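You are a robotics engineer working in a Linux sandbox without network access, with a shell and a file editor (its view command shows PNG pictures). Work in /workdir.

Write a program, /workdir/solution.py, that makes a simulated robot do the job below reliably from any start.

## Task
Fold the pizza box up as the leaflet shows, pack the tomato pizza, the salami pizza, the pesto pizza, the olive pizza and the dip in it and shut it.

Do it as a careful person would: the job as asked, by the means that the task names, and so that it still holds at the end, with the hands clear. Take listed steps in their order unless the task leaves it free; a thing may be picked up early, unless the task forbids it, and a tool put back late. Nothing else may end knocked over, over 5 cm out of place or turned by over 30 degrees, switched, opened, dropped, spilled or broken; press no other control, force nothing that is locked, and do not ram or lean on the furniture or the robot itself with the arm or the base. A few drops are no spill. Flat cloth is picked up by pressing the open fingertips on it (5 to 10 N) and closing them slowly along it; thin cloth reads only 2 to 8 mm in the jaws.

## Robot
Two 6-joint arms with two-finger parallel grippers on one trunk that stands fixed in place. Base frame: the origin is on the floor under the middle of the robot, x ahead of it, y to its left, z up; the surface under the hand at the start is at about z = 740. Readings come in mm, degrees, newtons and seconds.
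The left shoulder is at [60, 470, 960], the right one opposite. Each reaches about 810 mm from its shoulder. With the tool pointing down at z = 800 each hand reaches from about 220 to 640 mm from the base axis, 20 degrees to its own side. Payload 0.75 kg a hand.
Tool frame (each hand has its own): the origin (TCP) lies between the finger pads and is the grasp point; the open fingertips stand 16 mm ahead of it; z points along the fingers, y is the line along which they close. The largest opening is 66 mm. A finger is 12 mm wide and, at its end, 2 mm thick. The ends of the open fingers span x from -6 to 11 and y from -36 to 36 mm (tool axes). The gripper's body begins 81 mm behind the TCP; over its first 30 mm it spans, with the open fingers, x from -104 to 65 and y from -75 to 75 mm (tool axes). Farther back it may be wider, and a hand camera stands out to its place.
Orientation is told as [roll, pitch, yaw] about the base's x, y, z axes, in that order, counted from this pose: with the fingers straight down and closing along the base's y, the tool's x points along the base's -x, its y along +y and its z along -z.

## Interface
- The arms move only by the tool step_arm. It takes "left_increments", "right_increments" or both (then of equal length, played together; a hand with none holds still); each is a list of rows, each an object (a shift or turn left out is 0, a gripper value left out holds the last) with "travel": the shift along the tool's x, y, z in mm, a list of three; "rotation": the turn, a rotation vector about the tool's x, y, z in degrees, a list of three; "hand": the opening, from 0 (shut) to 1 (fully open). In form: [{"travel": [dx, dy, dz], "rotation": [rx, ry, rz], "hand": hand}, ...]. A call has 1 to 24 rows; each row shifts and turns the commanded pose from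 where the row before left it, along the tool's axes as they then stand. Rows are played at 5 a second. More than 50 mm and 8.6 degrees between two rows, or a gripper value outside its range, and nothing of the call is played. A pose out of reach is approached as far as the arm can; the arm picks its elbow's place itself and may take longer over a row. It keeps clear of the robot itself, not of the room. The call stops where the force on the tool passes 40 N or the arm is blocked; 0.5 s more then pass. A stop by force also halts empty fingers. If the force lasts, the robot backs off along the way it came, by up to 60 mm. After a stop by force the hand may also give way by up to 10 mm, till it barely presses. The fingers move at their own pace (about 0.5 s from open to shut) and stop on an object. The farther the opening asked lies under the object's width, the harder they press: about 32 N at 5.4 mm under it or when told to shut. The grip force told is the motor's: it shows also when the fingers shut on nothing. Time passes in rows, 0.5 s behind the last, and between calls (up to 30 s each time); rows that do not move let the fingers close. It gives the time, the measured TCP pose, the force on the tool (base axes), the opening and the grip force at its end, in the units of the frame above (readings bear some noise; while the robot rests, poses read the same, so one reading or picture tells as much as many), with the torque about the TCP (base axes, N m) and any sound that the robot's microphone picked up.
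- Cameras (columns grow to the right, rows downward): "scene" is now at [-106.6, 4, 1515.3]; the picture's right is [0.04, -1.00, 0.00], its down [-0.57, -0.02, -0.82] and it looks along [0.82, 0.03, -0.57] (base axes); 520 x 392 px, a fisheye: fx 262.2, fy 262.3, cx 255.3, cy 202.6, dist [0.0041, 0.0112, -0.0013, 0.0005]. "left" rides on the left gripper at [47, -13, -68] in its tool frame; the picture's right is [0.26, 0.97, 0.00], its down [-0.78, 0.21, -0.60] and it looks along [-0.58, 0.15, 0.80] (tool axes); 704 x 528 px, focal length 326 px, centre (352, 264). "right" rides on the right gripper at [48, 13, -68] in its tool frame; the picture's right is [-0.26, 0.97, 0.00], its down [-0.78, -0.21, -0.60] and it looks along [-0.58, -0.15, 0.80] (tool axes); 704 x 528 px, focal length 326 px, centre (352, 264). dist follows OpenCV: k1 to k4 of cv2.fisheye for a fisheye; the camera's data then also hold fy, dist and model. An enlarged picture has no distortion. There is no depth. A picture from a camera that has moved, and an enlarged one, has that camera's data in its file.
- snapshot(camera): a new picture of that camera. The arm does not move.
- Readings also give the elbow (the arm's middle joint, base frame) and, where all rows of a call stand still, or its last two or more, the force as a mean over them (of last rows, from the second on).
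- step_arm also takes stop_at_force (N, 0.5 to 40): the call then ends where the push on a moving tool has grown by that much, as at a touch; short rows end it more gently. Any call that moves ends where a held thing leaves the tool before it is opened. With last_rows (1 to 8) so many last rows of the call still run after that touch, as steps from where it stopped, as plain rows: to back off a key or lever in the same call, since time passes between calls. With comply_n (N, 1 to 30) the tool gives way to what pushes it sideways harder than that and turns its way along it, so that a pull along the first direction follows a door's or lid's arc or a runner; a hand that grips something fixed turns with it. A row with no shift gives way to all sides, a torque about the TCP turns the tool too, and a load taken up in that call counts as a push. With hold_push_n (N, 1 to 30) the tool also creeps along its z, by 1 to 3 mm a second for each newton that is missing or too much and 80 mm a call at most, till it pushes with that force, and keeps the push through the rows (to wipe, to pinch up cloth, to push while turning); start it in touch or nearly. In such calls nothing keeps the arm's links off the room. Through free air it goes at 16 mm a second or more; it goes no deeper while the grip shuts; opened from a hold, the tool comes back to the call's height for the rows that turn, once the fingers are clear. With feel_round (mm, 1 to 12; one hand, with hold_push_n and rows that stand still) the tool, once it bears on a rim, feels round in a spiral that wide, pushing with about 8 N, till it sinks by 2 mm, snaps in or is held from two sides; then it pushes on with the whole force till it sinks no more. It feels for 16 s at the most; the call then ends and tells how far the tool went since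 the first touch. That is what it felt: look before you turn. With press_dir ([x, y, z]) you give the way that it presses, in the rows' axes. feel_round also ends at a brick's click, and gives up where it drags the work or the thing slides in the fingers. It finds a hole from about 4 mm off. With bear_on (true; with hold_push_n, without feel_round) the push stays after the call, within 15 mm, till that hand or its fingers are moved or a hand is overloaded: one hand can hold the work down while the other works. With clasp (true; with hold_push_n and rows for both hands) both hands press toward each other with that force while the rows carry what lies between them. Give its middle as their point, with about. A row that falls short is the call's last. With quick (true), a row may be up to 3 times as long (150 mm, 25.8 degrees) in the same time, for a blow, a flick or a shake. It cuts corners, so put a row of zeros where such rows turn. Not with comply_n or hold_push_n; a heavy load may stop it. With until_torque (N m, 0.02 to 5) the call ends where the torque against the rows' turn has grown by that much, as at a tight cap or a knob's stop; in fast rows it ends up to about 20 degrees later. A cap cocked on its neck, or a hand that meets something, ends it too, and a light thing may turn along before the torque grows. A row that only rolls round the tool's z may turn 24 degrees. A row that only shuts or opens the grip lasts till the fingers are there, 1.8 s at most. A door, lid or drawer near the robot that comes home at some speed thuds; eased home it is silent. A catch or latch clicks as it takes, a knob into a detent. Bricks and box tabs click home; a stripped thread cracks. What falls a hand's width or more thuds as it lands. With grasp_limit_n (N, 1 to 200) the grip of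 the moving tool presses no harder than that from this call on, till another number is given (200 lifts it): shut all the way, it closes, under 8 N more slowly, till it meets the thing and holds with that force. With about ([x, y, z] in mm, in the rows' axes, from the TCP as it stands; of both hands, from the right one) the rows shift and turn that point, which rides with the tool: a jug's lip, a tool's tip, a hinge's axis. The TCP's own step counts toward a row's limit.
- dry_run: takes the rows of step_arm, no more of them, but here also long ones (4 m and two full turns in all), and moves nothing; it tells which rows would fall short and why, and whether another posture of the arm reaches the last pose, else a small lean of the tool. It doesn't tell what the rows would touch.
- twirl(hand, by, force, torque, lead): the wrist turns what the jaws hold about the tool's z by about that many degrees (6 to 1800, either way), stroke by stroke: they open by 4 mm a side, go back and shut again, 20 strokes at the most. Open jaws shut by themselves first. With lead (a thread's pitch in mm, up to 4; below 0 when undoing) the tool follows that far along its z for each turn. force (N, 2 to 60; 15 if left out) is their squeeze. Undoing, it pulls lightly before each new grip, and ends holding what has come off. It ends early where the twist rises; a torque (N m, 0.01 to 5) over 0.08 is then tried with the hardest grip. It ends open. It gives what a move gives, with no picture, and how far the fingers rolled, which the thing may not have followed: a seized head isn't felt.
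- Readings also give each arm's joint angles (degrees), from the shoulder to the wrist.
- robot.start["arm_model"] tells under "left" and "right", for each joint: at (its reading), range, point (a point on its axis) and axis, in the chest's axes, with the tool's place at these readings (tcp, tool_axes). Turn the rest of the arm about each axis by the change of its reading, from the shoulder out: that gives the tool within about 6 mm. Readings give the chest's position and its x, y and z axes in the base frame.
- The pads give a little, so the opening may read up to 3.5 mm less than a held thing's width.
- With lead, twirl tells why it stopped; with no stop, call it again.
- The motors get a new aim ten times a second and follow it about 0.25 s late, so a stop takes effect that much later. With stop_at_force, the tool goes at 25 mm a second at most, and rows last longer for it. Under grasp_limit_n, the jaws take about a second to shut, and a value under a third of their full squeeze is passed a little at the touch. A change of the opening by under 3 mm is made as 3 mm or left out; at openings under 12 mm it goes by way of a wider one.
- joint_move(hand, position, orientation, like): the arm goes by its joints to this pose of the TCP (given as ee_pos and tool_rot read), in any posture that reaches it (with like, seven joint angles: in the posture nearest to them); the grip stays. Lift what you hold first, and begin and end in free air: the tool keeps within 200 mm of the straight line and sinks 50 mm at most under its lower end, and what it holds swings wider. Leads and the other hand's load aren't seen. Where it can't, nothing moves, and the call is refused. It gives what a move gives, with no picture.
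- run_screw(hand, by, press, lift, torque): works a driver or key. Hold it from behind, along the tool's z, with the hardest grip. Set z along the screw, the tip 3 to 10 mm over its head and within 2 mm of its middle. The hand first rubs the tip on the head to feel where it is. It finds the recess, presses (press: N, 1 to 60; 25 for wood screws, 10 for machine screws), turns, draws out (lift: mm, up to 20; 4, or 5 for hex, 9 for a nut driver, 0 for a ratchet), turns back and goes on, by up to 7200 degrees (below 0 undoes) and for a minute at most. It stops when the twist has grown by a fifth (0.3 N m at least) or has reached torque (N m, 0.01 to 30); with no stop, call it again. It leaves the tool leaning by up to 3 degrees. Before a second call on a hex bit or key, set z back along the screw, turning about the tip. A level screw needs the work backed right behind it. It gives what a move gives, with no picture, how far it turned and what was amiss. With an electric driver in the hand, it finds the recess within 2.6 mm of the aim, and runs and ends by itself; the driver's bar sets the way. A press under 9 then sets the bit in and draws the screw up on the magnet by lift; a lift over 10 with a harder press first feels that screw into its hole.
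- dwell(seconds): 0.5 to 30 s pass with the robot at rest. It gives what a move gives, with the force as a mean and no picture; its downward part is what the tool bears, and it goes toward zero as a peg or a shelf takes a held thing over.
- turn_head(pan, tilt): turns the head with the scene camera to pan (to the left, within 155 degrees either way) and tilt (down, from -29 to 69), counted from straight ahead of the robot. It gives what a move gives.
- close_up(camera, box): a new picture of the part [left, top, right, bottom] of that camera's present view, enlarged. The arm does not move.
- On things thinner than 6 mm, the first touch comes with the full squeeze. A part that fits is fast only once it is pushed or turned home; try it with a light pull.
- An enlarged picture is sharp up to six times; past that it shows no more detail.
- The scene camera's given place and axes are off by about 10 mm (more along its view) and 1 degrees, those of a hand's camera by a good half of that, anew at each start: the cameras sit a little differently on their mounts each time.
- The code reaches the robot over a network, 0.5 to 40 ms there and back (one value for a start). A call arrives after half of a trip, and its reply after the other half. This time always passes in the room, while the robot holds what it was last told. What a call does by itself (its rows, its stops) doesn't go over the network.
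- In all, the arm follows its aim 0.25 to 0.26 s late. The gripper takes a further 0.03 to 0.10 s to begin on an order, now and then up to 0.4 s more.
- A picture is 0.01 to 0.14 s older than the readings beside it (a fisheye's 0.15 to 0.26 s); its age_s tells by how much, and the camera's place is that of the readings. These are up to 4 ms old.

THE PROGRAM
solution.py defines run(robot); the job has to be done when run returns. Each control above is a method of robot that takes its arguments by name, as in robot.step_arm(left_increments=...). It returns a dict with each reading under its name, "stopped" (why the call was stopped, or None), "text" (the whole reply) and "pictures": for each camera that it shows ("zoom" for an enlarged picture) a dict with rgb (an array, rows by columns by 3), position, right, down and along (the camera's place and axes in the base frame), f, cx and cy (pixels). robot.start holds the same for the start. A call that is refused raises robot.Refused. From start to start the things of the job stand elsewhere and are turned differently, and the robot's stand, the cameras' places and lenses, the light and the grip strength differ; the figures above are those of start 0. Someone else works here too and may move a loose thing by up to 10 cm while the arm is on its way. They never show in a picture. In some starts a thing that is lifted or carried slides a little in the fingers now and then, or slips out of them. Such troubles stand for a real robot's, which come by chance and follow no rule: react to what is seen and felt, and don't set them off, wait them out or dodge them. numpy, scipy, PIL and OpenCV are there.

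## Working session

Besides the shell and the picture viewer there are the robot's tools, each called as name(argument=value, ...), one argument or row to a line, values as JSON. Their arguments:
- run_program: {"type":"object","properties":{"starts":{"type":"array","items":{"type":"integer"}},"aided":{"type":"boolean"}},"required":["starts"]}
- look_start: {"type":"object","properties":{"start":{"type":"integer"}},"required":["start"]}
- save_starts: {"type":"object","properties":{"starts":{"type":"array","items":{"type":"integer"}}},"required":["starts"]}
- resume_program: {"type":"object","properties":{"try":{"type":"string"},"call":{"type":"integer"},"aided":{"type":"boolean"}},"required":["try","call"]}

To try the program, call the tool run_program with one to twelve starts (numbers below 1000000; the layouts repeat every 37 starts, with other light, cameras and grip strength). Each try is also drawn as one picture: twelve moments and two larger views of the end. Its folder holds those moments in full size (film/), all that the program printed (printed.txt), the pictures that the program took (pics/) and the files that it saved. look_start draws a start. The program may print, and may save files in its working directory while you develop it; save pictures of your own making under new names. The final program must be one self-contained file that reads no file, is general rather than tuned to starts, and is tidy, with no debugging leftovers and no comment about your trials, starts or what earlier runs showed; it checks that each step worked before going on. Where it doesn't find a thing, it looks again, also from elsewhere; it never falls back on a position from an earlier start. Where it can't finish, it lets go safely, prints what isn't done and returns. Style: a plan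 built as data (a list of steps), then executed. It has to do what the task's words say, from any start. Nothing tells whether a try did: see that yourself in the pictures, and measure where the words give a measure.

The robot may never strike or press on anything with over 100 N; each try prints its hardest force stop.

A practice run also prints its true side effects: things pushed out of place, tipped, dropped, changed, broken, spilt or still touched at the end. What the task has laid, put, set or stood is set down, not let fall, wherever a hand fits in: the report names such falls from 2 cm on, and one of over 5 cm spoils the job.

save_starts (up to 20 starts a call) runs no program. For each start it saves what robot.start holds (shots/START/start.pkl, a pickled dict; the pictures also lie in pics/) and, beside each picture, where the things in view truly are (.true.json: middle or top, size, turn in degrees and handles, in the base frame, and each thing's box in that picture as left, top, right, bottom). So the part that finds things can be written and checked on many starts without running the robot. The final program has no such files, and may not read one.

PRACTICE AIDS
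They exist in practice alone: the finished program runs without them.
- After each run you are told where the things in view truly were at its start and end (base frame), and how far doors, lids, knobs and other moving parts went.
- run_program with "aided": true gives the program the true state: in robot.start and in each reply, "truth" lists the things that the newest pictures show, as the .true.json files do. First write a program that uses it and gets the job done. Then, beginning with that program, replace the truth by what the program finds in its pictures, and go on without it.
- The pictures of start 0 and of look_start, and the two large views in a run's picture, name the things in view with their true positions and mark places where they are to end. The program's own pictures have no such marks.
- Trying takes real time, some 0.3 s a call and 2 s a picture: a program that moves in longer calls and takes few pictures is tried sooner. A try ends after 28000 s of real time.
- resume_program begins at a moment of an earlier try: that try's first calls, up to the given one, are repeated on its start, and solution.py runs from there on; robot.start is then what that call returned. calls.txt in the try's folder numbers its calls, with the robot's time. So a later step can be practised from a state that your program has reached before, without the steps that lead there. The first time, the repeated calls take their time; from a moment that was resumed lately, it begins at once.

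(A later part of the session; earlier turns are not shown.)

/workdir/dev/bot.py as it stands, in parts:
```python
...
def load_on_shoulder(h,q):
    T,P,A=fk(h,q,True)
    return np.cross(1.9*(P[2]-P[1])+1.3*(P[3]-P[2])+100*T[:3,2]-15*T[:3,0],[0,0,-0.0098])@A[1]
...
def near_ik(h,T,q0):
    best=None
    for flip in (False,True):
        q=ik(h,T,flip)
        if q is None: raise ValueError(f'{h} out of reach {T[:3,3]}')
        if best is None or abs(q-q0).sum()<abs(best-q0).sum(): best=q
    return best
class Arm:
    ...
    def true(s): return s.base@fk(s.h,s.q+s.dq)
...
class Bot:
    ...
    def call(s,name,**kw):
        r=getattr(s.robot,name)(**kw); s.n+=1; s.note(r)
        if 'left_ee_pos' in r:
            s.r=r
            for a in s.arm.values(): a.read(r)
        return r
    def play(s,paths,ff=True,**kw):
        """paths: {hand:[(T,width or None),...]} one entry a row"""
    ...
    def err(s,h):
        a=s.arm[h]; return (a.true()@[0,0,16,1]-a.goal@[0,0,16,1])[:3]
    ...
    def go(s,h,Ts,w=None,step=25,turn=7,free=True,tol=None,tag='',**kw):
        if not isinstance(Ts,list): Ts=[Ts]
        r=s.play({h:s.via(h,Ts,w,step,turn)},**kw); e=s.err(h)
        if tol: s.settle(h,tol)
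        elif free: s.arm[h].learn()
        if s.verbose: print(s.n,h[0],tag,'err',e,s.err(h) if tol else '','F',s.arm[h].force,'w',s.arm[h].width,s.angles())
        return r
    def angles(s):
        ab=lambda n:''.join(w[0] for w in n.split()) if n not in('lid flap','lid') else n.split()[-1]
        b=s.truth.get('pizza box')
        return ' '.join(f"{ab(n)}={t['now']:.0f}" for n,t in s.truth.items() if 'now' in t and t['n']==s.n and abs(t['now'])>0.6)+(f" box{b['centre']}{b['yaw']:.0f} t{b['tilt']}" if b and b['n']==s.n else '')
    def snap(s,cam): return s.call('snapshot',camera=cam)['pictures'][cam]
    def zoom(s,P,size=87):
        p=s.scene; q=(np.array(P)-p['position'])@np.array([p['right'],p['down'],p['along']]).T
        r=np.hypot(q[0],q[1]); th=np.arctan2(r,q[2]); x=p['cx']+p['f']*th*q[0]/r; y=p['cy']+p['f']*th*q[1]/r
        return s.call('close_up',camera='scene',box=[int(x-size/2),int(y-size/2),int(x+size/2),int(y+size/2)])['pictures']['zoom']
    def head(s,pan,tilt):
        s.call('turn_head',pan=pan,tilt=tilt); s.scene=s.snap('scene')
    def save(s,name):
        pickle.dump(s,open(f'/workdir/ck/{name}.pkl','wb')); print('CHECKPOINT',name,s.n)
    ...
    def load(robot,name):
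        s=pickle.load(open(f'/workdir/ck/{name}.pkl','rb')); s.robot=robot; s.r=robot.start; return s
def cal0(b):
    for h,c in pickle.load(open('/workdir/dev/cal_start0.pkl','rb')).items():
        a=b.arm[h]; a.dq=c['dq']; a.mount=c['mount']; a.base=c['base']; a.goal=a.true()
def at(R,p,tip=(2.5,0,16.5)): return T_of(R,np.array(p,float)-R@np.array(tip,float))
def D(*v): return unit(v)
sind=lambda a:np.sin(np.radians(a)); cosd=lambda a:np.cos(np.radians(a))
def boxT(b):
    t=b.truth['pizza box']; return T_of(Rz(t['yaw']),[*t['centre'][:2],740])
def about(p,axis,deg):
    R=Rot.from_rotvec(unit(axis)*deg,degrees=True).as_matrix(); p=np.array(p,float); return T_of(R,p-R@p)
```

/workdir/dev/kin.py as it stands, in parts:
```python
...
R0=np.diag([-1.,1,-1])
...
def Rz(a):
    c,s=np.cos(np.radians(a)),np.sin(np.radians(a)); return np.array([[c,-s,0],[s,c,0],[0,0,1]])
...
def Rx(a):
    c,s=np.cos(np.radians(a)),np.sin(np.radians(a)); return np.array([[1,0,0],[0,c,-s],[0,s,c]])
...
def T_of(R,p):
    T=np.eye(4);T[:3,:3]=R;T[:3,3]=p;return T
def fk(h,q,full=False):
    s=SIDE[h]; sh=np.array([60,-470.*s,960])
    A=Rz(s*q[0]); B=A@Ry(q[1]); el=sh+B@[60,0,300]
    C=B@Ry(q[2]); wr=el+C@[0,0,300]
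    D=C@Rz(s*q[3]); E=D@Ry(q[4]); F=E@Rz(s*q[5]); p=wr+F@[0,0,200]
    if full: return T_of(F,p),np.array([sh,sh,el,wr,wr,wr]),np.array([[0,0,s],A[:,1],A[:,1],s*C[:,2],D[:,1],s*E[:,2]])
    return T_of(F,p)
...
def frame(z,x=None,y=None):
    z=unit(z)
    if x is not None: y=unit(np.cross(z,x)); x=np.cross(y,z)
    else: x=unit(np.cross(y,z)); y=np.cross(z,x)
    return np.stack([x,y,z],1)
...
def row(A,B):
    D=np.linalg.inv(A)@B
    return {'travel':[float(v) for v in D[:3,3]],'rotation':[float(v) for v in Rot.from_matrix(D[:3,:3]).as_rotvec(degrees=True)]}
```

View /workdir/m.png

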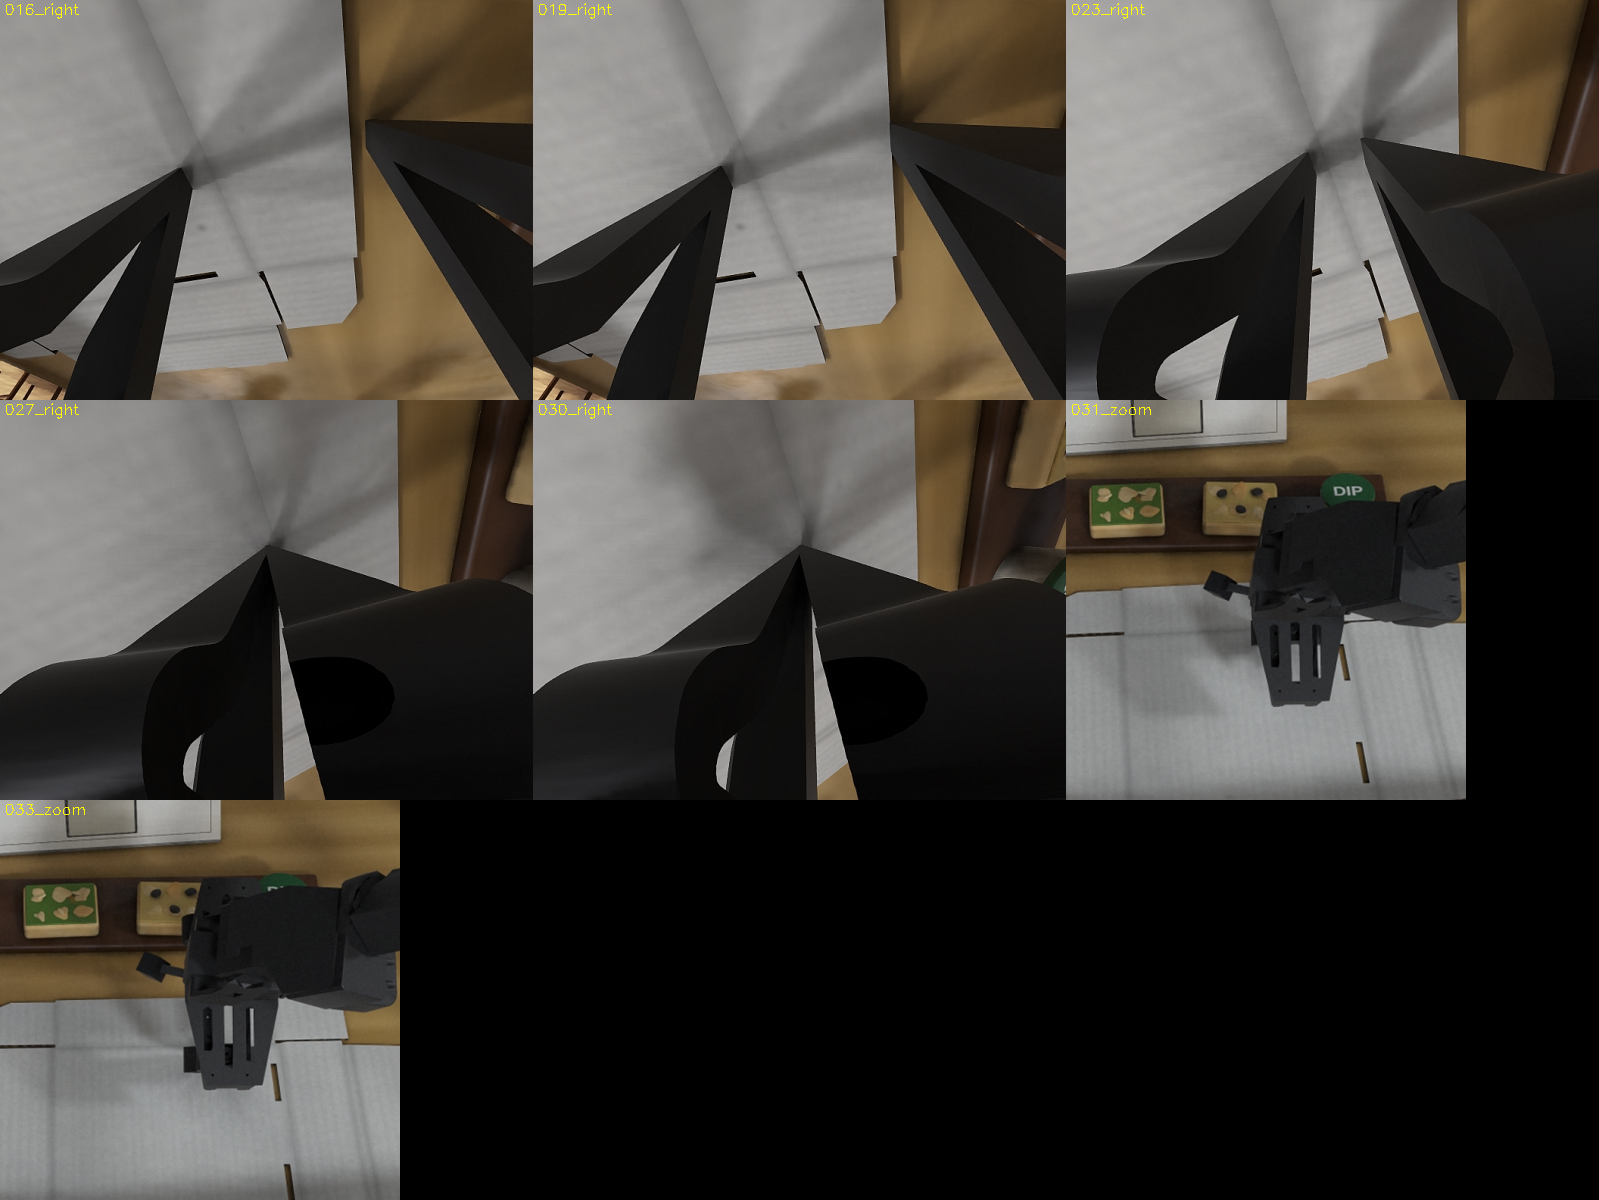

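```bash
cd /workdir && cat > solution.py <<'E'
import sys
sys.path.insert(0,'/workdir/dev')
from bot import *
def run(robot):
    b=Bot(robot); cal0(b); b.verbose=False
    b.head(-5,55)
    b.go('left',T_of(R0,[300,300,1000]))
    for al,be,sq in [(5,0,7),(8,0,7),(5,20,7),(5,0,12),(8,20,12)]:
        B=boxT(b)
        R=Rx(be)@frame(D(-sind(al),0,-cosd(al)),y=[1,0,0]); w=66; tip=(2.5,-w/2,16.5); v=-30; uA=75
        if be: tip=(7.5 if R[2,0]<0 else -2.5,-w/2,16.5)
        b.go('right',B@at(R,[uA,v,50],tip),w)
        b.go('right',B@at(R,[uA,v,12],tip),w,step=10,tol=0.7); b.snap('right')
        b.go('right',B@at(R,[uA,v,-9],tip),step=4,free=False)
        print('TRIAL',al,be,sq,'err',b.err('right'),b.arm['right'].force,b.angles(), 'tilt',np.degrees(np.arcsin(b.arm['right'].true()[2,1])))
        b.play({'right':[(None,0)]*6},grasp_limit_n=sq); print(b.r['right_width'],b.r['right_grasp_force'],b.angles(),'err',b.err('right'),'tilt',np.degrees(np.arcsin(b.arm['right'].true()[2,1])))
        b.snap('right')
        w=b.r['right_width']
        T=at(R,[uA,v,3],tip)
        ok=True
        for ths in ([3,6,9,12],[16,20,25,30]):
            b.play({'right':[(B@T_of(np.eye(3),[0,0,-14])@about([uA+3,0,3],[0,-1,0],th)@T,None) for th in ths]})
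            print(ths[-1],b.r['right_width'],b.r['right_grasp_force'],b.angles(),'err',b.err('right'),b.arm['right'].force)
            if b.r['right_width']<45: ok=False;break
        b.snap('right')
        if ok: b.save('a'); return
        b.go('right',T_of(np.eye(3),[0,0,50])@b.arm['right'].goal,free=False)
        b.play({'right':[(None,66)]*3},grasp_limit_n=200)
E
```

```text
(no output)
```

run_program(
  starts=[0],
  aided=true,
)

```text
start 0: the program ran to its end; ended at 96 s after 70 calls; force stops 0; side effects: none; picture: runs/016_start0/film.png
truly, at the start (base frame, mm): pizza box middle [361.0, -110.0, 741.0], turned -4.0 degrees; tomato pizza middle [613.0, 162.0, 759.0], turned -91.0 degrees; pizza box inside top [361.0, -108.0, 743.0], turned -4.0 degrees; salami pizza middle [606.0, 64.0, 759.0], turned -96.0 degrees; pesto pizza middle [599.0, -34.0, 759.0], turned -92.0 degrees; olive pizza middle [592.0, -131.0, 759.0], turned -97.0 degrees; dip middle [586.0, -222.0, 763.0], turned -94.0 degrees; pizza box lid middle [378.0, 118.0, 741.0], turned to 0.0 degrees (shut 90.0, open 0.0); pizza box left lid wing middle [277.0, 129.0, 741.0], turned to 0.0 degrees (shut 90.0, open 0.0); pizza box front wall middle [352.0, -226.0, 741.0], turned to -0.0 degrees (shut 90.0, open 0.0); pizza box left side middle [250.0, -101.0, 741.0], turned to 0.0 degrees (shut 90.0, open 0.0); pizza box back wall middle [370.0, 7.0, 741.0], turned to -0.0 degrees (shut 90.0, open 0.0); pizza box left front ear middle [241.0, -218.0, 741.0], turned to -0.0 degrees (shut 90.0, open 0.0); pizza box wall top middle [350.0, -254.0, 741.0], turned to -0.0 degrees (shut 90.0, open 0.0); pizza box left back ear middle [259.0, 15.0, 741.0], turned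 to 0.0 degrees (shut 90.0, open 0.0); pizza box lid flap middle [387.0, 225.0, 741.0], turned to 0.0 degrees (shut 90.0, open 0.0)
truly, at the end (base frame, mm): pizza box middle [354.0, -105.0, 742.0], turned -2.0 degrees; tomato pizza middle [613.0, 162.0, 759.0], turned -91.0 degrees; pizza box inside top [354.0, -103.0, 743.0], turned -2.0 degrees; salami pizza middle [606.0, 64.0, 759.0], turned -96.0 degrees; pesto pizza middle [599.0, -34.0, 759.0], turned -92.0 degrees; olive pizza middle [592.0, -131.0, 759.0], turned -97.0 degrees; dip middle [586.0, -222.0, 763.0], turned -94.0 degrees; pizza box right side middle [466.0, -109.0, 742.0], turned to -0.0 degrees (shut 90.0, open 0.0); pizza box right front ear middle [462.0, -226.0, 742.0], turned to 0.2 degrees (shut 90.0, open 0.0); pizza box front wall middle [351.0, -222.0, 742.0], turned to 0.0 degrees (shut 90.0, open 0.0); pizza box right back ear middle [470.0, 8.0, 742.0], turned to 0.0 degrees (shut 90.0, open 0.0); pizza box wall top middle [350.0, -250.0, 742.0], turned to -0.0 degrees (shut 90.0, open 0.0); serving board middle [607.0, -28.0, 745.0], turned -94.0 degrees; pizza box inner wall middle [349.0, -278.0, 742.0], turned to 0.0 degrees (shut 90.0, open 0.0); pizza box back wall middle [358.0, 12.0, 742.0], turned to -0.0 degrees (shut 90.0, open 0.0); pizza box left side middle [243.0, -101.0, 742.0], turned to 0.0 degrees (shut 90.0, open 0.0)
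truly, parts that move: pizza box lid turns from 90 (shut) to 0 (open) degrees: 0 at the start, 0 to 0 on the way, 0 at the end; pizza box left lid wing turns from 90 (shut) to 0 (open) degrees: 0 at the start, 0 to 0 on the way, 0 at the end; pizza box front wall turns from 90 (shut) to 0 (open) degrees: -0 at the start, -0 to -0 on the way, 0 at the end; pizza box left side turns from 90 (shut) to 0 (open) degrees: 0 at the start, 0 to 0 on the way, 0 at the end; pizza box back wall turns from 90 (shut) to 0 (open) degrees: -0 at the start, -0 to -0 on the way, -0 at the end; pizza box left front ear turns from 90 (shut) to 0 (open) degrees: -0 at the start, -0 to -0 on the way, -0 at the end; pizza box wall top turns from 90 (shut) to 0 (open) degrees: -0 at the start, -0 to -0 on the way, -0 at the end; pizza box left back ear turns from 90 (shut) to 0 (open) degrees: 0 at the start, 0 to 0 on the way, 0 at the end
TRIAL 5 0 7 err [ 3.6  1.7 14.9] [-12.  -11.3  19.3]  box[361.0, -110.0, 741.0]-4 t0 tilt -4.453818499076487
42.9 8.2  box[364.0, -110.0, 742.0]-4 t0 err [10.1  2.2 14. ] tilt -3.4388048768063273
12 42.9 9.0 rs=12 box[364.0, -110.0, 741.0]-4 t0 err [ 9.3  2.1 15.5] [5.8 1.1 6.1]
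TRIAL 8 0 7 err [ 2.   0.8 18.4] [-18.7 -15.1  24.1]  box[360.0, -109.0, 742.0]-4 t0 tilt -7.855166825492519
25.4 4.6  box[360.0, -109.0, 742.0]-4 t0 err [15.6 -0.3 15.6] tilt -5.7310606403162785
12 2.5 0.0  box[355.0, -108.0, 741.0]-4 t0 err [ 2.7  3.6 13.3] [ 0.   0.5 -0.6]
TRIAL 5 20 7 err [ 4.2  0.9 14.9] [-15.9 -13.7  22.8]  box[355.0, -108.0, 742.0]-4 t0 tilt -4.44714251980178
41.5 5.3  box[359.0, -108.0, 742.0]-3 t0 err [12.2  1.3 13.6] tilt -3.2895442294330977
12 22.4 0.1  box[359.0, -106.0, 742.0]-3 t0 err [ 4.2  3.8 12.7] [1.6 0.6 5.8]
TRIAL 5 0 12 err [ 1.9 -1.3 15. ] [-19.3 -15.2  23. ]  box[360.0, -106.0, 742.0]-3 t0 tilt -5.074477693378518
39.1 9.0  box[362.0, -106.0, 742.0]-3 t0 err [10.9 -0.4 13.9] tilt -3.858054072026599
12 32.6 0.0  box[360.0, -105.0, 742.0]-3 t0 err [ 6.8  1.7 13.4] [ 2.7 -0.9  6.8]
TRIAL 8 20 12 err [ 2.9  1.  17.9] [-19.2 -17.   25.9]  box[361.0, -104.0, 742.0]-3 t0 tilt -7.445429697010305
21.3 9.4  box[358.0, -104.0, 742.0]-2 t0 err [15.2  2.5 15.3] tilt -5.588791430064155
12 0.0 9.3  box[355.0, -104.0, 742.0]-2 t0 err [ 5.2  3.2 13.1] [2.9 1.2 0.2]
```

```bash
cd /workdir && cat > solution.py <<'E'
import sys
sys.path.insert(0,'/workdir/dev')
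from bot import *
def run(robot):
    b=Bot(robot); cal0(b); b.verbose=False
    b.head(-5,55)
    b.go('left',T_of(R0,[300,300,1000]))
    for al,be,sq in [(3.7,0,7),(4.2,0,7),(5,0,7)]:
        B=boxT(b)
        R=Rx(be)@frame(D(-sind(al),0,-cosd(al)),y=[1,0,0]); w=66; tip=(2.5,-w/2,16.5); v=-30; uA=73
        b.go('right',B@at(R,[uA,v,50],tip),w)
        b.go('right',B@at(R,[uA,v,12],tip),w,step=10,tol=0.7); b.snap('right')
        b.go('right',B@at(R,[uA,v,-7],tip),step=4,free=False)
        print('TRIAL',al,be,sq,'err',b.err('right'),b.arm['right'].force,b.angles(), 'tilt',np.degrees(np.arcsin(b.arm['right'].true()[2,1])))
        b.play({'right':[(None,0)]*6},grasp_limit_n=sq); print(b.r['right_width'],b.r['right_grasp_force'],b.angles(),'err',b.err('right'),'tilt',np.degrees(np.arcsin(b.arm['right'].true()[2,1])))
        b.snap('right')
        w=b.r['right_width']
        T=at(R,[uA,v,3],tip)
        ok=True
        for ths in ([3,6,9,12],[16,20,25,30]):
            b.play({'right':[(B@T_of(np.eye(3),[0,0,-14])@about([uA+66-w,0,3],[0,-1,0],th)@T,None) for th in ths]})
            print(ths[-1],b.r['right_width'],b.r['right_grasp_force'],b.angles(),'err',b.err('right'),b.arm['right'].force)
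            b.snap('right')
            if b.r['right_width']<35: ok=False;break
        if ok:
            b.zoom((B@[110,-30,30,1])[:3])
            b.save('a')
            b.play({'right':[(None,66)]*4});print(b.r['right_width'],b.r['right_grasp_force'],b.angles())
            b.call('dwell',seconds=5);print(b.angles())
            b.snap('right')
            return
        b.go('right',T_of(np.eye(3),[0,0,50])@b.arm['right'].goal,free=False)
        b.play({'right':[(None,66)]*3},grasp_limit_n=200)
E
```

```text
(no output)
```

run_program(
  starts=[0],
  aided=true,
)

```text
start 0: the program ran to its end; ended at 63 s after 46 calls; force stops 0; side effects: none; picture: runs/017_start0/film.png
truly, at the start (base frame, mm): pizza box middle [361.0, -110.0, 741.0], turned -4.0 degrees; tomato pizza middle [613.0, 162.0, 759.0], turned -91.0 degrees; pizza box inside top [361.0, -108.0, 743.0], turned -4.0 degrees; salami pizza middle [606.0, 64.0, 759.0], turned -96.0 degrees; pesto pizza middle [599.0, -34.0, 759.0], turned -92.0 degrees; olive pizza middle [592.0, -131.0, 759.0], turned -97.0 degrees; dip middle [586.0, -222.0, 763.0], turned -94.0 degrees; pizza box lid middle [378.0, 118.0, 741.0], turned to 0.0 degrees (shut 90.0, open 0.0); pizza box left lid wing middle [277.0, 129.0, 741.0], turned to 0.0 degrees (shut 90.0, open 0.0); pizza box front wall middle [352.0, -226.0, 741.0], turned to -0.0 degrees (shut 90.0, open 0.0); pizza box left side middle [250.0, -101.0, 741.0], turned to 0.0 degrees (shut 90.0, open 0.0); pizza box back wall middle [370.0, 7.0, 741.0], turned to -0.0 degrees (shut 90.0, open 0.0); pizza box left front ear middle [241.0, -218.0, 741.0], turned to -0.0 degrees (shut 90.0, open 0.0); pizza box wall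 top middle [350.0, -254.0, 741.0], turned to -0.0 degrees (shut 90.0, open 0.0); pizza box left back ear middle [259.0, 15.0, 741.0], turned to 0.0 degrees (shut 90.0, open 0.0); pizza box lid flap middle [387.0, 225.0, 741.0], turned to 0.0 degrees (shut 90.0, open 0.0)
truly, at the end (base frame, mm): pizza box middle [382.0, -105.0, 742.0], turned -1.0 degrees; tomato pizza middle [613.0, 162.0, 759.0], turned -91.0 degrees; pizza box inside top [382.0, -103.0, 743.0], turned -1.0 degrees; salami pizza middle [606.0, 64.0, 759.0], turned -96.0 degrees; pesto pizza middle [599.0, -34.0, 759.0], turned -92.0 degrees; olive pizza middle [592.0, -131.0, 759.0], turned -97.0 degrees; dip middle [586.0, -222.0, 763.0], turned -94.0 degrees; pizza box right side middle [493.0, -108.0, 742.0], turned to -0.0 degrees (shut 90.0, open 0.0); pizza box right front ear middle [490.0, -225.0, 742.0], turned to 0.2 degrees (shut 90.0, open 0.0); pizza box front wall middle [379.0, -222.0, 741.0], turned to 0.0 degrees (shut 90.0, open 0.0); pizza box wall top middle [378.0, -250.0, 741.0], turned to 0.0 degrees (shut 90.0, open 0.0); pizza box right back ear middle [496.0, 8.0, 742.0], turned to 0.0 degrees (shut 90.0, open 0.0); pizza box inner wall middle [377.0, -278.0, 742.0], turned to 0.0 degrees (shut 90.0, open 0.0); serving board middle [607.0, -28.0, 745.0], turned -94.0 degrees; pizza box back wall middle [385.0, 12.0, 742.0], turned to -0.0 degrees (shut 90.0, open 0.0); pizza box left side middle [270.0, -102.0, 742.0], turned to 0.0 degrees (shut 90.0, open 0.0)
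truly, parts that move: pizza box lid turns from 90 (shut) to 0 (open) degrees: 0 at the start, 0 to 0 on the way, 0 at the end; pizza box left lid wing turns from 90 (shut) to 0 (open) degrees: 0 at the start, 0 to 0 on the way, 0 at the end; pizza box front wall turns from 90 (shut) to 0 (open) degrees: -0 at the start, -0 to -0 on the way, 0 at the end; pizza box left side turns from 90 (shut) to 0 (open) degrees: 0 at the start, 0 to 0 on the way, 0 at the end; pizza box back wall turns from 90 (shut) to 0 (open) degrees: -0 at the start, -0 to -0 on the way, -0 at the end; pizza box left front ear turns from 90 (shut) to 0 (open) degrees: -0 at the start, -0 to -0 on the way, -0 at the end; pizza box wall top turns from 90 (shut) to 0 (open) degrees: -0 at the start, -0 to -0 on the way, 0 at the end; pizza box left back ear turns from 90 (shut) to 0 (open) degrees: 0 at the start, 0 to 0 on the way, 0 at the end
TRIAL 3.7 0 7 err [ 2.7  1.2 11.5] [-9.4 -7.8 13. ]  box[361.0, -110.0, 741.0]-4 t0 tilt -3.2543531037376683
54.0 6.3  box[363.0, -110.0, 741.0]-4 t0 err [ 6.   2.  11.2] tilt -2.853443059166569
12 41.9 0.1  box[367.0, -108.0, 742.0]-4 t0 err [ 4.4  4.8 16.6] [ 1.1  0.9 -0.3]
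30 14.4 0.1  box[371.0, -108.0, 742.0]-3 t0 err [ 1.6  5.5 10.9] [ 2.1  1.5 -0.7]
TRIAL 4.2 0 7 err [ 4.4  2.  11.8] [-12.1  -8.6  13.4]  box[371.0, -108.0, 742.0]-3 t0 tilt -3.6571504555055174
48.1 4.4  box[373.0, -108.0, 742.0]-3 t0 err [ 9.1  3.3 11.4] tilt -2.9452011962375404
12 34.8 0.1  box[375.0, -108.0, 742.0]-2 t0 err [ 5.2  7.9 17. ] [-0.7 -0.2  5.2]
TRIAL 5 0 7 err [ 0.8 -0.1 13.1] [-21.5 -15.2  21.6]  box[377.0, -108.0, 742.0]-2 t0 tilt -4.984380005774584
42.2 6.1  box[378.0, -108.0, 742.0]-2 t0 err [10.1 -0.3 11.7] tilt -3.665461198916581
12 22.9 0.1  box[381.0, -105.0, 742.0]-1 t0 err [ 5.   5.  17.6] [0.1 0.5 0.7]
```

```bash
cd /workdir && cat > solution.py <<'E'
import sys
sys.path.insert(0,'/workdir/dev')
from bot import *
def run(robot):
    b=Bot(robot); cal0(b); b.verbose=False; log=[]
    rng=np.random.default_rng(0)
    b.go('left',T_of(R0,[300,300,1000]))
    for P,R in (([490,-330,740],R0),([260,-330,740],Rz(60)@R0),([505,-130,740],Rx(20)@Rz(-50)@R0)):
        b.go('right',at(R,np.add(P,[0,0,60])),0)
        b.go('right',at(R,np.add(P,[0,0,5])),0,step=10)
        for i in range(12):
            d=np.r_[rng.uniform(-6,6,2),-rng.uniform(6,16)] if i else [0,0,-8]
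            T=at(Rot.from_rotvec(rng.uniform(-1,1,3)*[1.5,1.5,3],degrees=True).as_matrix()@R,np.add(P,d))
            r=b.play({'right':[(T,None)]*3},ff=False)
            log.append(dict(cmd=b.arm['right'].cmd,q=b.arm['right'].q,F=r['right_force'],M=r['right_wrist_torque'],stop=r['stopped']))
        b.go('right',at(R,np.add(P,[0,0,60])),0)
    pickle.dump(log,open('log.pkl','wb')); print(r['text'])
E
```

```text
(no output)
```

run_program(
  starts=[0],
)

```text
start 0: the program ran to its end; ended at 60 s after 46 calls; force stops 12, the hardest at 63 N; side effects: none; picture: runs/018_start0/film.png
truly, at the start (base frame, mm): pizza box middle [361.0, -110.0, 741.0], turned -4.0 degrees; tomato pizza middle [613.0, 162.0, 759.0], turned -91.0 degrees; pizza box inside top [361.0, -108.0, 743.0], turned -4.0 degrees; salami pizza middle [606.0, 64.0, 759.0], turned -96.0 degrees; pesto pizza middle [599.0, -34.0, 759.0], turned -92.0 degrees; olive pizza middle [592.0, -131.0, 759.0], turned -97.0 degrees; dip middle [586.0, -222.0, 763.0], turned -94.0 degrees; pizza box lid middle [378.0, 118.0, 741.0], turned to 0.0 degrees (shut 90.0, open 0.0); pizza box left lid wing middle [277.0, 129.0, 741.0], turned to 0.0 degrees (shut 90.0, open 0.0); pizza box front wall middle [352.0, -226.0, 741.0], turned to -0.0 degrees (shut 90.0, open 0.0); pizza box left side middle [250.0, -101.0, 741.0], turned to 0.0 degrees (shut 90.0, open 0.0); pizza box back wall middle [370.0, 7.0, 741.0], turned to -0.0 degrees (shut 90.0, open 0.0); pizza box left front ear middle [241.0, -218.0, 741.0], turned to -0.0 degrees (shut 90.0, open 0.0); pizza box wall top middle [350.0, -254.0, 741.0], turned to -0.0 degrees (shut 90.0, open 0.0); pizza box left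 back ear middle [259.0, 15.0, 741.0], turned to 0.0 degrees (shut 90.0, open 0.0); pizza box lid flap middle [387.0, 225.0, 741.0], turned to 0.0 degrees (shut 90.0, open 0.0)
truly, at the end (base frame, mm): pizza box middle [361.0, -110.0, 741.0], turned -4.0 degrees; tomato pizza middle [613.0, 162.0, 759.0], turned -91.0 degrees; pizza box inside top [361.0, -108.0, 743.0], turned -4.0 degrees; salami pizza middle [606.0, 64.0, 759.0], turned -96.0 degrees; pesto pizza middle [599.0, -34.0, 759.0], turned -92.0 degrees; olive pizza middle [592.0, -131.0, 759.0], turned -97.0 degrees; dip middle [586.0, -222.0, 763.0], turned -94.0 degrees; pizza box right side middle [472.0, -118.0, 741.0], turned to 0.0 degrees (shut 90.0, open 0.0); pizza box right front ear middle [463.0, -235.0, 741.0], turned to -0.0 degrees (shut 90.0, open 0.0); pizza box right back ear middle [481.0, -2.0, 741.0], turned to 0.0 degrees (shut 90.0, open 0.0); serving board middle [607.0, -28.0, 745.0], turned -94.0 degrees; pizza box front wall middle [352.0, -226.0, 741.0], turned to -0.0 degrees (shut 90.0, open 0.0); pizza box wall top middle [350.0, -254.0, 741.0], turned to -0.0 degrees (shut 90.0, open 0.0); pizza box back wall middle [370.0, 7.0, 741.0], turned to -0.0 degrees (shut 90.0, open 0.0); pizza box inner wall middle [348.0, -282.0, 741.0], turned to 0.0 degrees (shut 90.0, open 0.0); pizza box right lid wing middle [480.0, 114.0, 741.0], turned to 0.0 degrees (shut 90.0, open 0.0)
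truly, parts that move: pizza box lid turns from 90 (shut) to 0 (open) degrees: 0 at the start, 0 to 0 on the way, 0 at the end; pizza box left lid wing turns from 90 (shut) to 0 (open) degrees: 0 at the start, 0 to 0 on the way, 0 at the end; pizza box front wall turns from 90 (shut) to 0 (open) degrees: -0 at the start, -0 to -0 on the way, -0 at the end; pizza box left side turns from 90 (shut) to 0 (open) degrees: 0 at the start, 0 to 0 on the way, 0 at the end; pizza box back wall turns from 90 (shut) to 0 (open) degrees: -0 at the start, -0 to -0 on the way, -0 at the end; pizza box left front ear turns from 90 (shut) to 0 (open) degrees: -0 at the start, -0 to -0 on the way, -0 at the end; pizza box wall top turns from 90 (shut) to 0 (open) degrees: -0 at the start, -0 to -0 on the way, -0 at the end; pizza box left back ear turns from 90 (shut) to 0 (open) degrees: 0 at the start, 0 to 0 on the way, 0 at the end
d its limit at 52 N (the readings are from after the stop); the commanded pose is now the measured one
STOPPED stopped in row 3 (right hand): the force on the tool passed its limit at 48 N (the readings are from after the stop); the commanded pose is now the measured one
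STOPPED stopped in row 3 (right hand): the force on the tool passed its limit at 42 N (the readings are from after the stop); the commanded pose is now the measured one
STOPPED stopped in row 2 (right hand): the force on the tool passed its limit at 63 N (the readings are from after the stop); the commanded pose is now the measured one
STOPPED stopped in row 3 (right hand): the force on the tool passed its limit at 49 N (the readings are from after the stop); the commanded pose is now the measured one
STOPPED stopped in row 3 (right hand): the force on the tool passed its limit at 47 N (the readings are from after the stop); the commanded pose is now the measured one
STOPPED stopped in row 3 (right hand): the force on the tool passed its limit at 52 N (the readings are from after the stop); the commanded pose is now the measured one
STOPPED stopped in row 3 (right hand): the force on the tool passed its limit at 49 N (the readings are from after the stop); the commanded pose is now the measured one
STOPPED stopped in row 2 (right hand): the force on the tool passed its limit at 41 N (the readings are from after the stop); the commanded pose is now the measured one
STOPPED stopped in row 3 (right hand): the force on the tool passed its limit at 42 N (the readings are from after the stop); the commanded pose is now the measured one
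clock: 59.1
left_ee_pos: [300.2, 301.2, 998.7]
left_tool_rot: [0.6, -0.7, -0.3]
left_force: [0.7, 1.1, -0.6]
left_mean force: [-0.15, 0.21, -0.01]
left_wrist_torque: [-0.02, 0.03, -0.01]
left_width: 66.0
left_grasp_force: 0.1
left_joint angles: [35.7, -11.1, 0.0, 114.1, -0.9, 76.9, 35.5]
left_elbow: [60.2, 470.1, 1266.1]
right_ee_pos: [510.9, -136.7, 761.0]
right_tool_rot: [14.2, 17.0, -49.2]
right_force: [-3.8, -1.8, 0.9]
right_mean force: [-3.62, -2.29, 0.76]
right_wrist_torque: [0.01, -0.08, -0.05]
right_width: 0.0
right_grasp_force: 0.1
right_joint angles: [29.8, 49.7, 0.0, 73.1, 25.7, 48.8, 65.4]
right_elbow: [291.9, -336.9, 1109.0]
right joints allow a turn about the tool's z of: [110.0, -240.0]
chest position: [-0.0, 0.1, 959.9]
chest axes: [[1.0, 0.0, 0.0], [0.0, 1.0, 0.0], [0.0, 0.0, 1.0]]
head pan, tilt: [2.3, 34.9]
stops so far: 12, the hardest at 63 N
```

```bash
cd /workdir && cat > st.py <<'E'
import sys;sys.path.insert(0,'dev')
from bot import *
np.set_printoptions(precision=2)
L=pickle.load(open('runs/018_start0/log.pkl','rb'))
X=[];Y=[]
for l in L:
    if l['stop']: continue
    q=l['q'];qc=near_ik('right',l['cmd'],q);T,P,A=fk('right',q,True)
    tau=(np.cross(T[:3,3]-P,l['F'])/1000*A).sum(1)+A@np.array(l['M'])
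    X.append(q-qc);Y.append(tau); print(q-qc,tau,np.array(l['F']),round(load_on_shoulder('right',q),1))
X=np.array(X);Y=np.array(Y)
for j in range(6):
    c=np.polyfit(X[:,j],Y[:,j],1); print(j,c,c[0]*57.3,np.std(Y[:,j]-np.polyval(c,X[:,j])))
E
python3 st.py
```

```text
[ 0.1  -1.47 -0.8   0.63  1.49 -1.13] [-0.46 -9.93 -2.07 -0.12  2.1  -0.08] [-7.6 -3.7 26.8] 7.2
[-0.41 -2.51 -0.56  0.18  0.97  0.39] [ -1.55 -11.45  -2.47  -0.38   2.24   0.06] [-8.2 -6.1 30.5] 7.3
[-0.16 -1.62  0.03  0.76  1.6  -0.44] [-0.87 -7.73  1.18 -0.29  3.55 -0.01] [-14.1  -6.6  25.2] 7.3
[-0.51 -1.97 -0.66  0.42  1.13 -1.07] [ -1.5  -11.11  -2.8   -0.57   1.87  -0.16] [-6.7 -6.  28.9] 7.2
[-0.2  -1.95 -1.04  0.43  1.38 -0.27] [ -1.7  -11.53  -3.87  -0.44   1.33   0.05] [-3.9 -5.1 28.7] 7.2
[ 0.02 -2.59  0.46  0.75  1.71 -1.29] [-0.29 -8.07  3.07 -0.23  4.86 -0.15] [-21.1  -7.8  28.7] 7.3
[ 0.   -1.91 -0.1   1.02  1.2  -0.36] [ 0.33 -6.86  0.79  0.12  2.85  0.02] [-13.1  -3.4  21.3] 7.3
[-0.15 -1.59 -0.86  0.79  1.25 -1.09] [-0.07 -9.6  -2.93 -0.07  1.37 -0.16] [-4.8 -2.1 24.4] 7.2
[ 0.43 -2.42  0.2   1.29  1.32  0.08] [ 1.11 -7.8   1.38  0.51  3.55  0.09] [-17.   -2.7  24.9] 7.3
[-0.6  -1.17 -1.07  0.67  1.16 -1.61] [-1.6  -9.01 -3.44 -0.59  0.81 -0.11] [-1.4 -4.4 21.9] 7.2
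[ 0.4  -1.72  0.09  1.18  0.53 -1.12] [ 0.59 -5.2  -0.06  0.19  1.66 -0.04] [-8.  -1.3 15.3] 7.2
[ 0.25 -2.64  0.46  1.01  0.19 -0.16] [ 0.01 -7.71 -0.37  0.15  2.26  0.09] [-10.7  -3.2  22. ] 7.3
[ 0.84 -1.98  0.81  0.56  0.66  0.74] [ 2.23 -4.8   3.51  0.77  3.05  0.02] [-17.2  -0.7  32.3] 4.0
[ 0.04 -1.29  0.12 -0.43  0.87  0.54] [-0.24 -5.13  0.05  0.06  1.88  0.  ] [-8.2 -6.8 13.5] 8.4
[-0.27 -1.6   0.84 -0.29  0.67  0.08] [-0.06 -4.93  2.03 -0.1   3.2   0.06] [-15.1 -11.2  15.7] 8.4
[ 0.13 -2.02  0.34  0.02  1.8   0.37] [  0.26 -11.31   0.11   0.43   4.26   0.08] [-19.1 -13.8  29.7] 8.4
[ 0.24 -1.77  0.16  0.01  1.21  0.41] [ 0.29 -9.2  -0.9   0.55  2.69  0.08] [-12.5  -8.7  22.6] 8.4
[-0.12 -1.54  0.34  0.35 -0.66 -0.35] [-0.16 -4.96 -2.56  0.47 -0.27 -0.01] [-0.2 -0.4  8.7] 8.4
[ 0.02 -1.68 -0.35  0.09  1.05 -0.18] [ -0.46 -10.53  -2.94   0.52   1.51  -0.06] [-7.5 -6.9 22.9] 8.4
[ 0.51 -1.84  1.42  0.17 -0.04  0.4 ] [ 1.27 -5.01  1.45  0.32  3.01  0.04] [-14.5  -7.9  15.1] 8.4
[-0.09 -0.83  0.66 -0.35 -0.38  0.33] [-0.09  0.27  1.44 -0.21  0.91  0.  ] [-4.5 -3.4  1.3] 8.5
[ 0.2   0.01 -0.68 -0.34  0.4   0.77] [ 0.3  -4.71 -2.95  0.58 -0.43 -0.01] [1.6 1.7 7.8] 8.4
[ 0.26 -0.29 -0.5   0.27  0.06  0.03] [ 0.4  -5.67 -3.64  0.69 -0.59 -0.06] [2.1 2.2 9.2] 8.4
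[-0.18 -0.52  0.57 -0.1  -0.19  0.55] [ 0.4   0.26  1.12 -0.05  0.71  0.02] [-3.8 -1.8  0.9] 8.4
0 [ 2.48 -0.15] 142.1726538321665 0.4340357535848492
1 [ 2.68 -2.8 ] 153.75175697578172 2.6936183033556453
2 [ 2.83 -0.6 ] 162.36172005692399 1.2378472510434868
3 [-0.06  0.12] -3.528615525109465 0.3977595762327929
4 [1.29 0.98] 73.66439443513816 1.0857917868677194
5 [0.08 0.01] 4.5819983778933135 0.05212918556489577
```

```bash
cd /workdir && cat > solution.py <<'E'
import sys
sys.path.insert(0,'/workdir/dev')
from bot import *
def run(robot):
    b=Bot(robot); cal0(b); b.verbose=False; log=[]
    rng=np.random.default_rng(0); a=b.arm['right']
    for P,R in (([400,-250,800],R0),([300,-200,800],Rx(25)@Rz(60)@R0)):
        b.go('right',at(R,P),0); q0=a.q.copy()
        for i in range(30):
            qc=q0+rng.uniform(-1,1,6)*[0.3,1.3,0.7,0.3,0.4,0.3]
            T=fk('right',qc); z={'travel':[0,0,0]}
            r=b.call('step_arm',right_increments=[row(a.cmd,T),z,z,z,z,z,z]); a.cmd=T
            log.append(dict(cmd=T,q=a.q,F=r['right_mean force'],M=r['right_wrist_torque'],stop=r['stopped']))
    pickle.dump(log,open('log.pkl','wb'))
E
cat > st.py <<'E'
import sys,glob;sys.path.insert(0,'dev')
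from bot import *
np.set_printoptions(precision=2)
L=pickle.load(open(sorted(glob.glob('runs/*/log.pkl'))[-1],'rb'))
for G in (L[:30],L[30:]):
    X=[];Y=[];W=[]
    for l in G:
        q=l['q'];qc=near_ik('right',l['cmd'],q);T,P,A=fk('right',q,True)
        tau=(np.cross(T[:3,3]-P,l['F'])/1000*A).sum(1)+A@np.array(l['M'])
        X.append(q-qc);Y.append(tau);W.append(np.r_[l['F'],l['M']])
    X=np.array(X);Y=np.array(Y);W=np.array(W);X1=np.c_[X,np.ones(len(X))]
    print('range',X.min(0),X.max(0))
    c=np.linalg.lstsq(X1,Y,rcond=None)[0]; print(c.T); print((Y-X1@c).std(0),Y.std(0))
    c=np.linalg.lstsq(X1,W,rcond=None)[0]; print(c.T); print((W-X1@c).std(0),W.std(0))
    J=np.cross(A,T[:3,3]-P).T/1000; print('pinv');print(np.linalg.pinv(J.T))
E
```

```text
(no output)
```

run_program(
  starts=[0],
)

```text
start 0: the program ran to its end; ended at 121 s after 62 calls; force stops 0; side effects: none; picture: runs/019_start0/film.png
truly, at the start (base frame, mm): pizza box middle [361.0, -110.0, 741.0], turned -4.0 degrees; tomato pizza middle [613.0, 162.0, 759.0], turned -91.0 degrees; pizza box inside top [361.0, -108.0, 743.0], turned -4.0 degrees; salami pizza middle [606.0, 64.0, 759.0], turned -96.0 degrees; pesto pizza middle [599.0, -34.0, 759.0], turned -92.0 degrees; olive pizza middle [592.0, -131.0, 759.0], turned -97.0 degrees; dip middle [586.0, -222.0, 763.0], turned -94.0 degrees; pizza box lid middle [378.0, 118.0, 741.0], turned to 0.0 degrees (shut 90.0, open 0.0); pizza box left lid wing middle [277.0, 129.0, 741.0], turned to 0.0 degrees (shut 90.0, open 0.0); pizza box front wall middle [352.0, -226.0, 741.0], turned to -0.0 degrees (shut 90.0, open 0.0); pizza box left side middle [250.0, -101.0, 741.0], turned to 0.0 degrees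 (shut 90.0, open 0.0); pizza box back wall middle [370.0, 7.0, 741.0], turned to -0.0 degrees (shut 90.0, open 0.0); pizza box left front ear middle [241.0, -218.0, 741.0], turned to -0.0 degrees (shut 90.0, open 0.0); pizza box wall top middle [350.0, -254.0, 741.0], turned to -0.0 degrees (shut 90.0, open 0.0); pizza box left back ear middle [259.0, 15.0, 741.0], turned to 0.0 degrees (shut 90.0, open 0.0); pizza box lid flap middle [387.0, 225.0, 741.0], turned to 0.0 degrees (shut 90.0, open 0.0)
truly, at the end (base frame, mm): pizza box middle [361.0, -110.0, 741.0], turned -4.0 degrees; tomato pizza middle [613.0, 162.0, 759.0], turned -91.0 degrees; pizza box inside top [361.0, -108.0, 743.0], turned -4.0 degrees; salami pizza middle [606.0, 64.0, 759.0], turned -96.0 degrees; pesto pizza middle [599.0, -34.0, 759.0], turned -92.0 degrees; olive pizza middle [592.0, -131.0, 759.0], turned -97.0 degrees; dip middle [586.0, -222.0, 763.0], turned -94.0 degrees; pizza box front wall middle [352.0, -226.0, 741.0], turned to -0.0 degrees (shut 90.0, open 0.0); pizza box left front ear middle [241.0, -218.0, 741.0], turned to -0.0 degrees (shut 90.0, open 0.0); pizza box wall top middle [350.0, -254.0, 741.0], turned to -0.0 degrees (shut 90.0, open 0.0); pizza box inner wall middle [348.0, -282.0, 741.0], turned to 0.0 degrees (shut 90.0, open 0.0); pizza box left side middle [250.0, -101.0, 741.0], turned to 0.0 degrees (shut 90.0, open 0.0); pizza box right front ear middle [463.0, -235.0, 741.0], turned to -0.0 degrees (shut 90.0, open 0.0); pizza box right side middle [472.0, -118.0, 741.0], turned to 0.0 degrees (shut 90.0, open 0.0); pizza box left back ear middle [259.0, 15.0, 741.0], turned to 0.0 degrees (shut 90.0, open 0.0); pizza box back wall middle [370.0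, 7.0, 741.0], turned to -0.0 degrees (shut 90.0, open 0.0)
truly, parts that move: pizza box lid turns from 90 (shut) to 0 (open) degrees: 0 at the start, 0 to 0 on the way, 0 at the end; pizza box left lid wing turns from 90 (shut) to 0 (open) degrees: 0 at the start, 0 to 0 on the way, 0 at the end; pizza box front wall turns from 90 (shut) to 0 (open) degrees: -0 at the start, -0 to -0 on the way, -0 at the end; pizza box left side turns from 90 (shut) to 0 (open) degrees: 0 at the start, 0 to 0 on the way, 0 at the end; pizza box back wall turns from 90 (shut) to 0 (open) degrees: -0 at the start, -0 to -0 on the way, -0 at the end; pizza box left front ear turns from 90 (shut) to 0 (open) degrees: -0 at the start, -0 to -0 on the way, -0 at the end; pizza box wall top turns from 90 (shut) to 0 (open) degrees: -0 at the start, -0 to -0 on the way, -0 at the end; pizza box left back ear turns from 90 (shut) to 0 (open) degrees: 0 at the start, 0 to 0 on the way, 0 at the end
```

```bash
cd /workdir && python3 st.py
```

```text
range [-0.18 -0.67 -0.85  0.11 -0.11 -0.63] [0.3  1.45 0.35 0.66 0.54 0.28]
[[ 0.31 -0.02 -0.04  0.   -0.05 -0.15 -0.06]
 [-0.54  0.29  0.99  0.03  0.69  0.15  0.05]
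 [-0.8  -0.22  2.08  0.1   1.7   0.3   0.17]
 [ 0.13 -0.01 -0.06  0.05 -0.03  0.   -0.03]
 [-0.18 -0.23  0.96  0.05  0.8   0.1   0.09]
 [-0.01 -0.   -0.   -0.01  0.02  0.02  0.01]]
[0.07 0.11 0.24 0.03 0.09 0.02] [0.08 0.4  0.69 0.04 0.34 0.02]
[[ 1.17  1.07 -4.07 -0.22 -3.58 -0.46 -0.32]
 [ 1.62  0.64 -2.78 -0.16 -2.42 -0.66 -0.35]
 [ 1.1  -1.11 -0.71  0.04 -0.3  -0.19  0.02]
 [-0.07 -0.01  0.    0.07  0.03  0.06 -0.02]
 [ 0.17  0.02 -0.03  0.04 -0.06 -0.01 -0.01]
 [ 0.02  0.    0.    0.01 -0.02 -0.03 -0.01]]
[0.57 0.38 0.21 0.04 0.04 0.03] [1.5  0.97 0.87 0.05 0.05 0.03]
pinv
[[-1.14  0.94 -1.73 -0.41 -1.47  0.  ]
 [ 1.83  0.63 -1.14  0.72 -0.94  0.  ]
 [-0.02 -2.67  0.38 -0.    1.22 -0.  ]]
range [-0.25 -0.71 -0.68 -0.24 -0.21 -1.05] [0.27 1.22 0.37 1.04 0.51 0.35]
[[ 0.36 -0.09  0.28 -0.07  0.22 -0.12  0.01]
 [ 0.26  0.39  0.65 -0.17  0.18  0.    0.18]
 [ 0.46 -0.18  1.74 -0.44  0.41 -0.08  0.41]
 [ 0.02  0.04 -0.24  0.   -0.06 -0.03 -0.06]
 [ 0.33 -0.2   0.59 -0.01  0.29  0.06  0.09]
 [ 0.04  0.02 -0.01 -0.05 -0.02 -0.02  0.01]]
[0.05 0.06 0.14 0.03 0.05 0.02] [0.12 0.35 0.6  0.08 0.22 0.03]
[[-1.12  1.01 -3.25  1.13 -0.73  0.64 -0.69]
 [ 0.21  0.79 -2.36  0.4  -0.24 -0.24 -0.62]
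 [-0.11 -1.64 -0.24  0.39  0.13  0.17 -0.23]
 [-0.02  0.02  0.01 -0.   -0.03  0.02  0.01]
 [ 0.11  0.01 -0.02  0.16  0.13  0.16 -0.03]
 [ 0.01 -0.02  0.    0.14  0.08  0.11 -0.02]]
[0.33 0.26 0.16 0.02 0.03 0.03] [1.26 0.9  1.02 0.02 0.05 0.04]
pinv
[[-1.2   0.97 -1.57  0.02 -1.32  0.  ]
 [ 2.31  1.36 -2.03  0.72 -0.28 -0.  ]
 [-0.39 -3.4   0.83 -0.16  1.1  -0.  ]]
```

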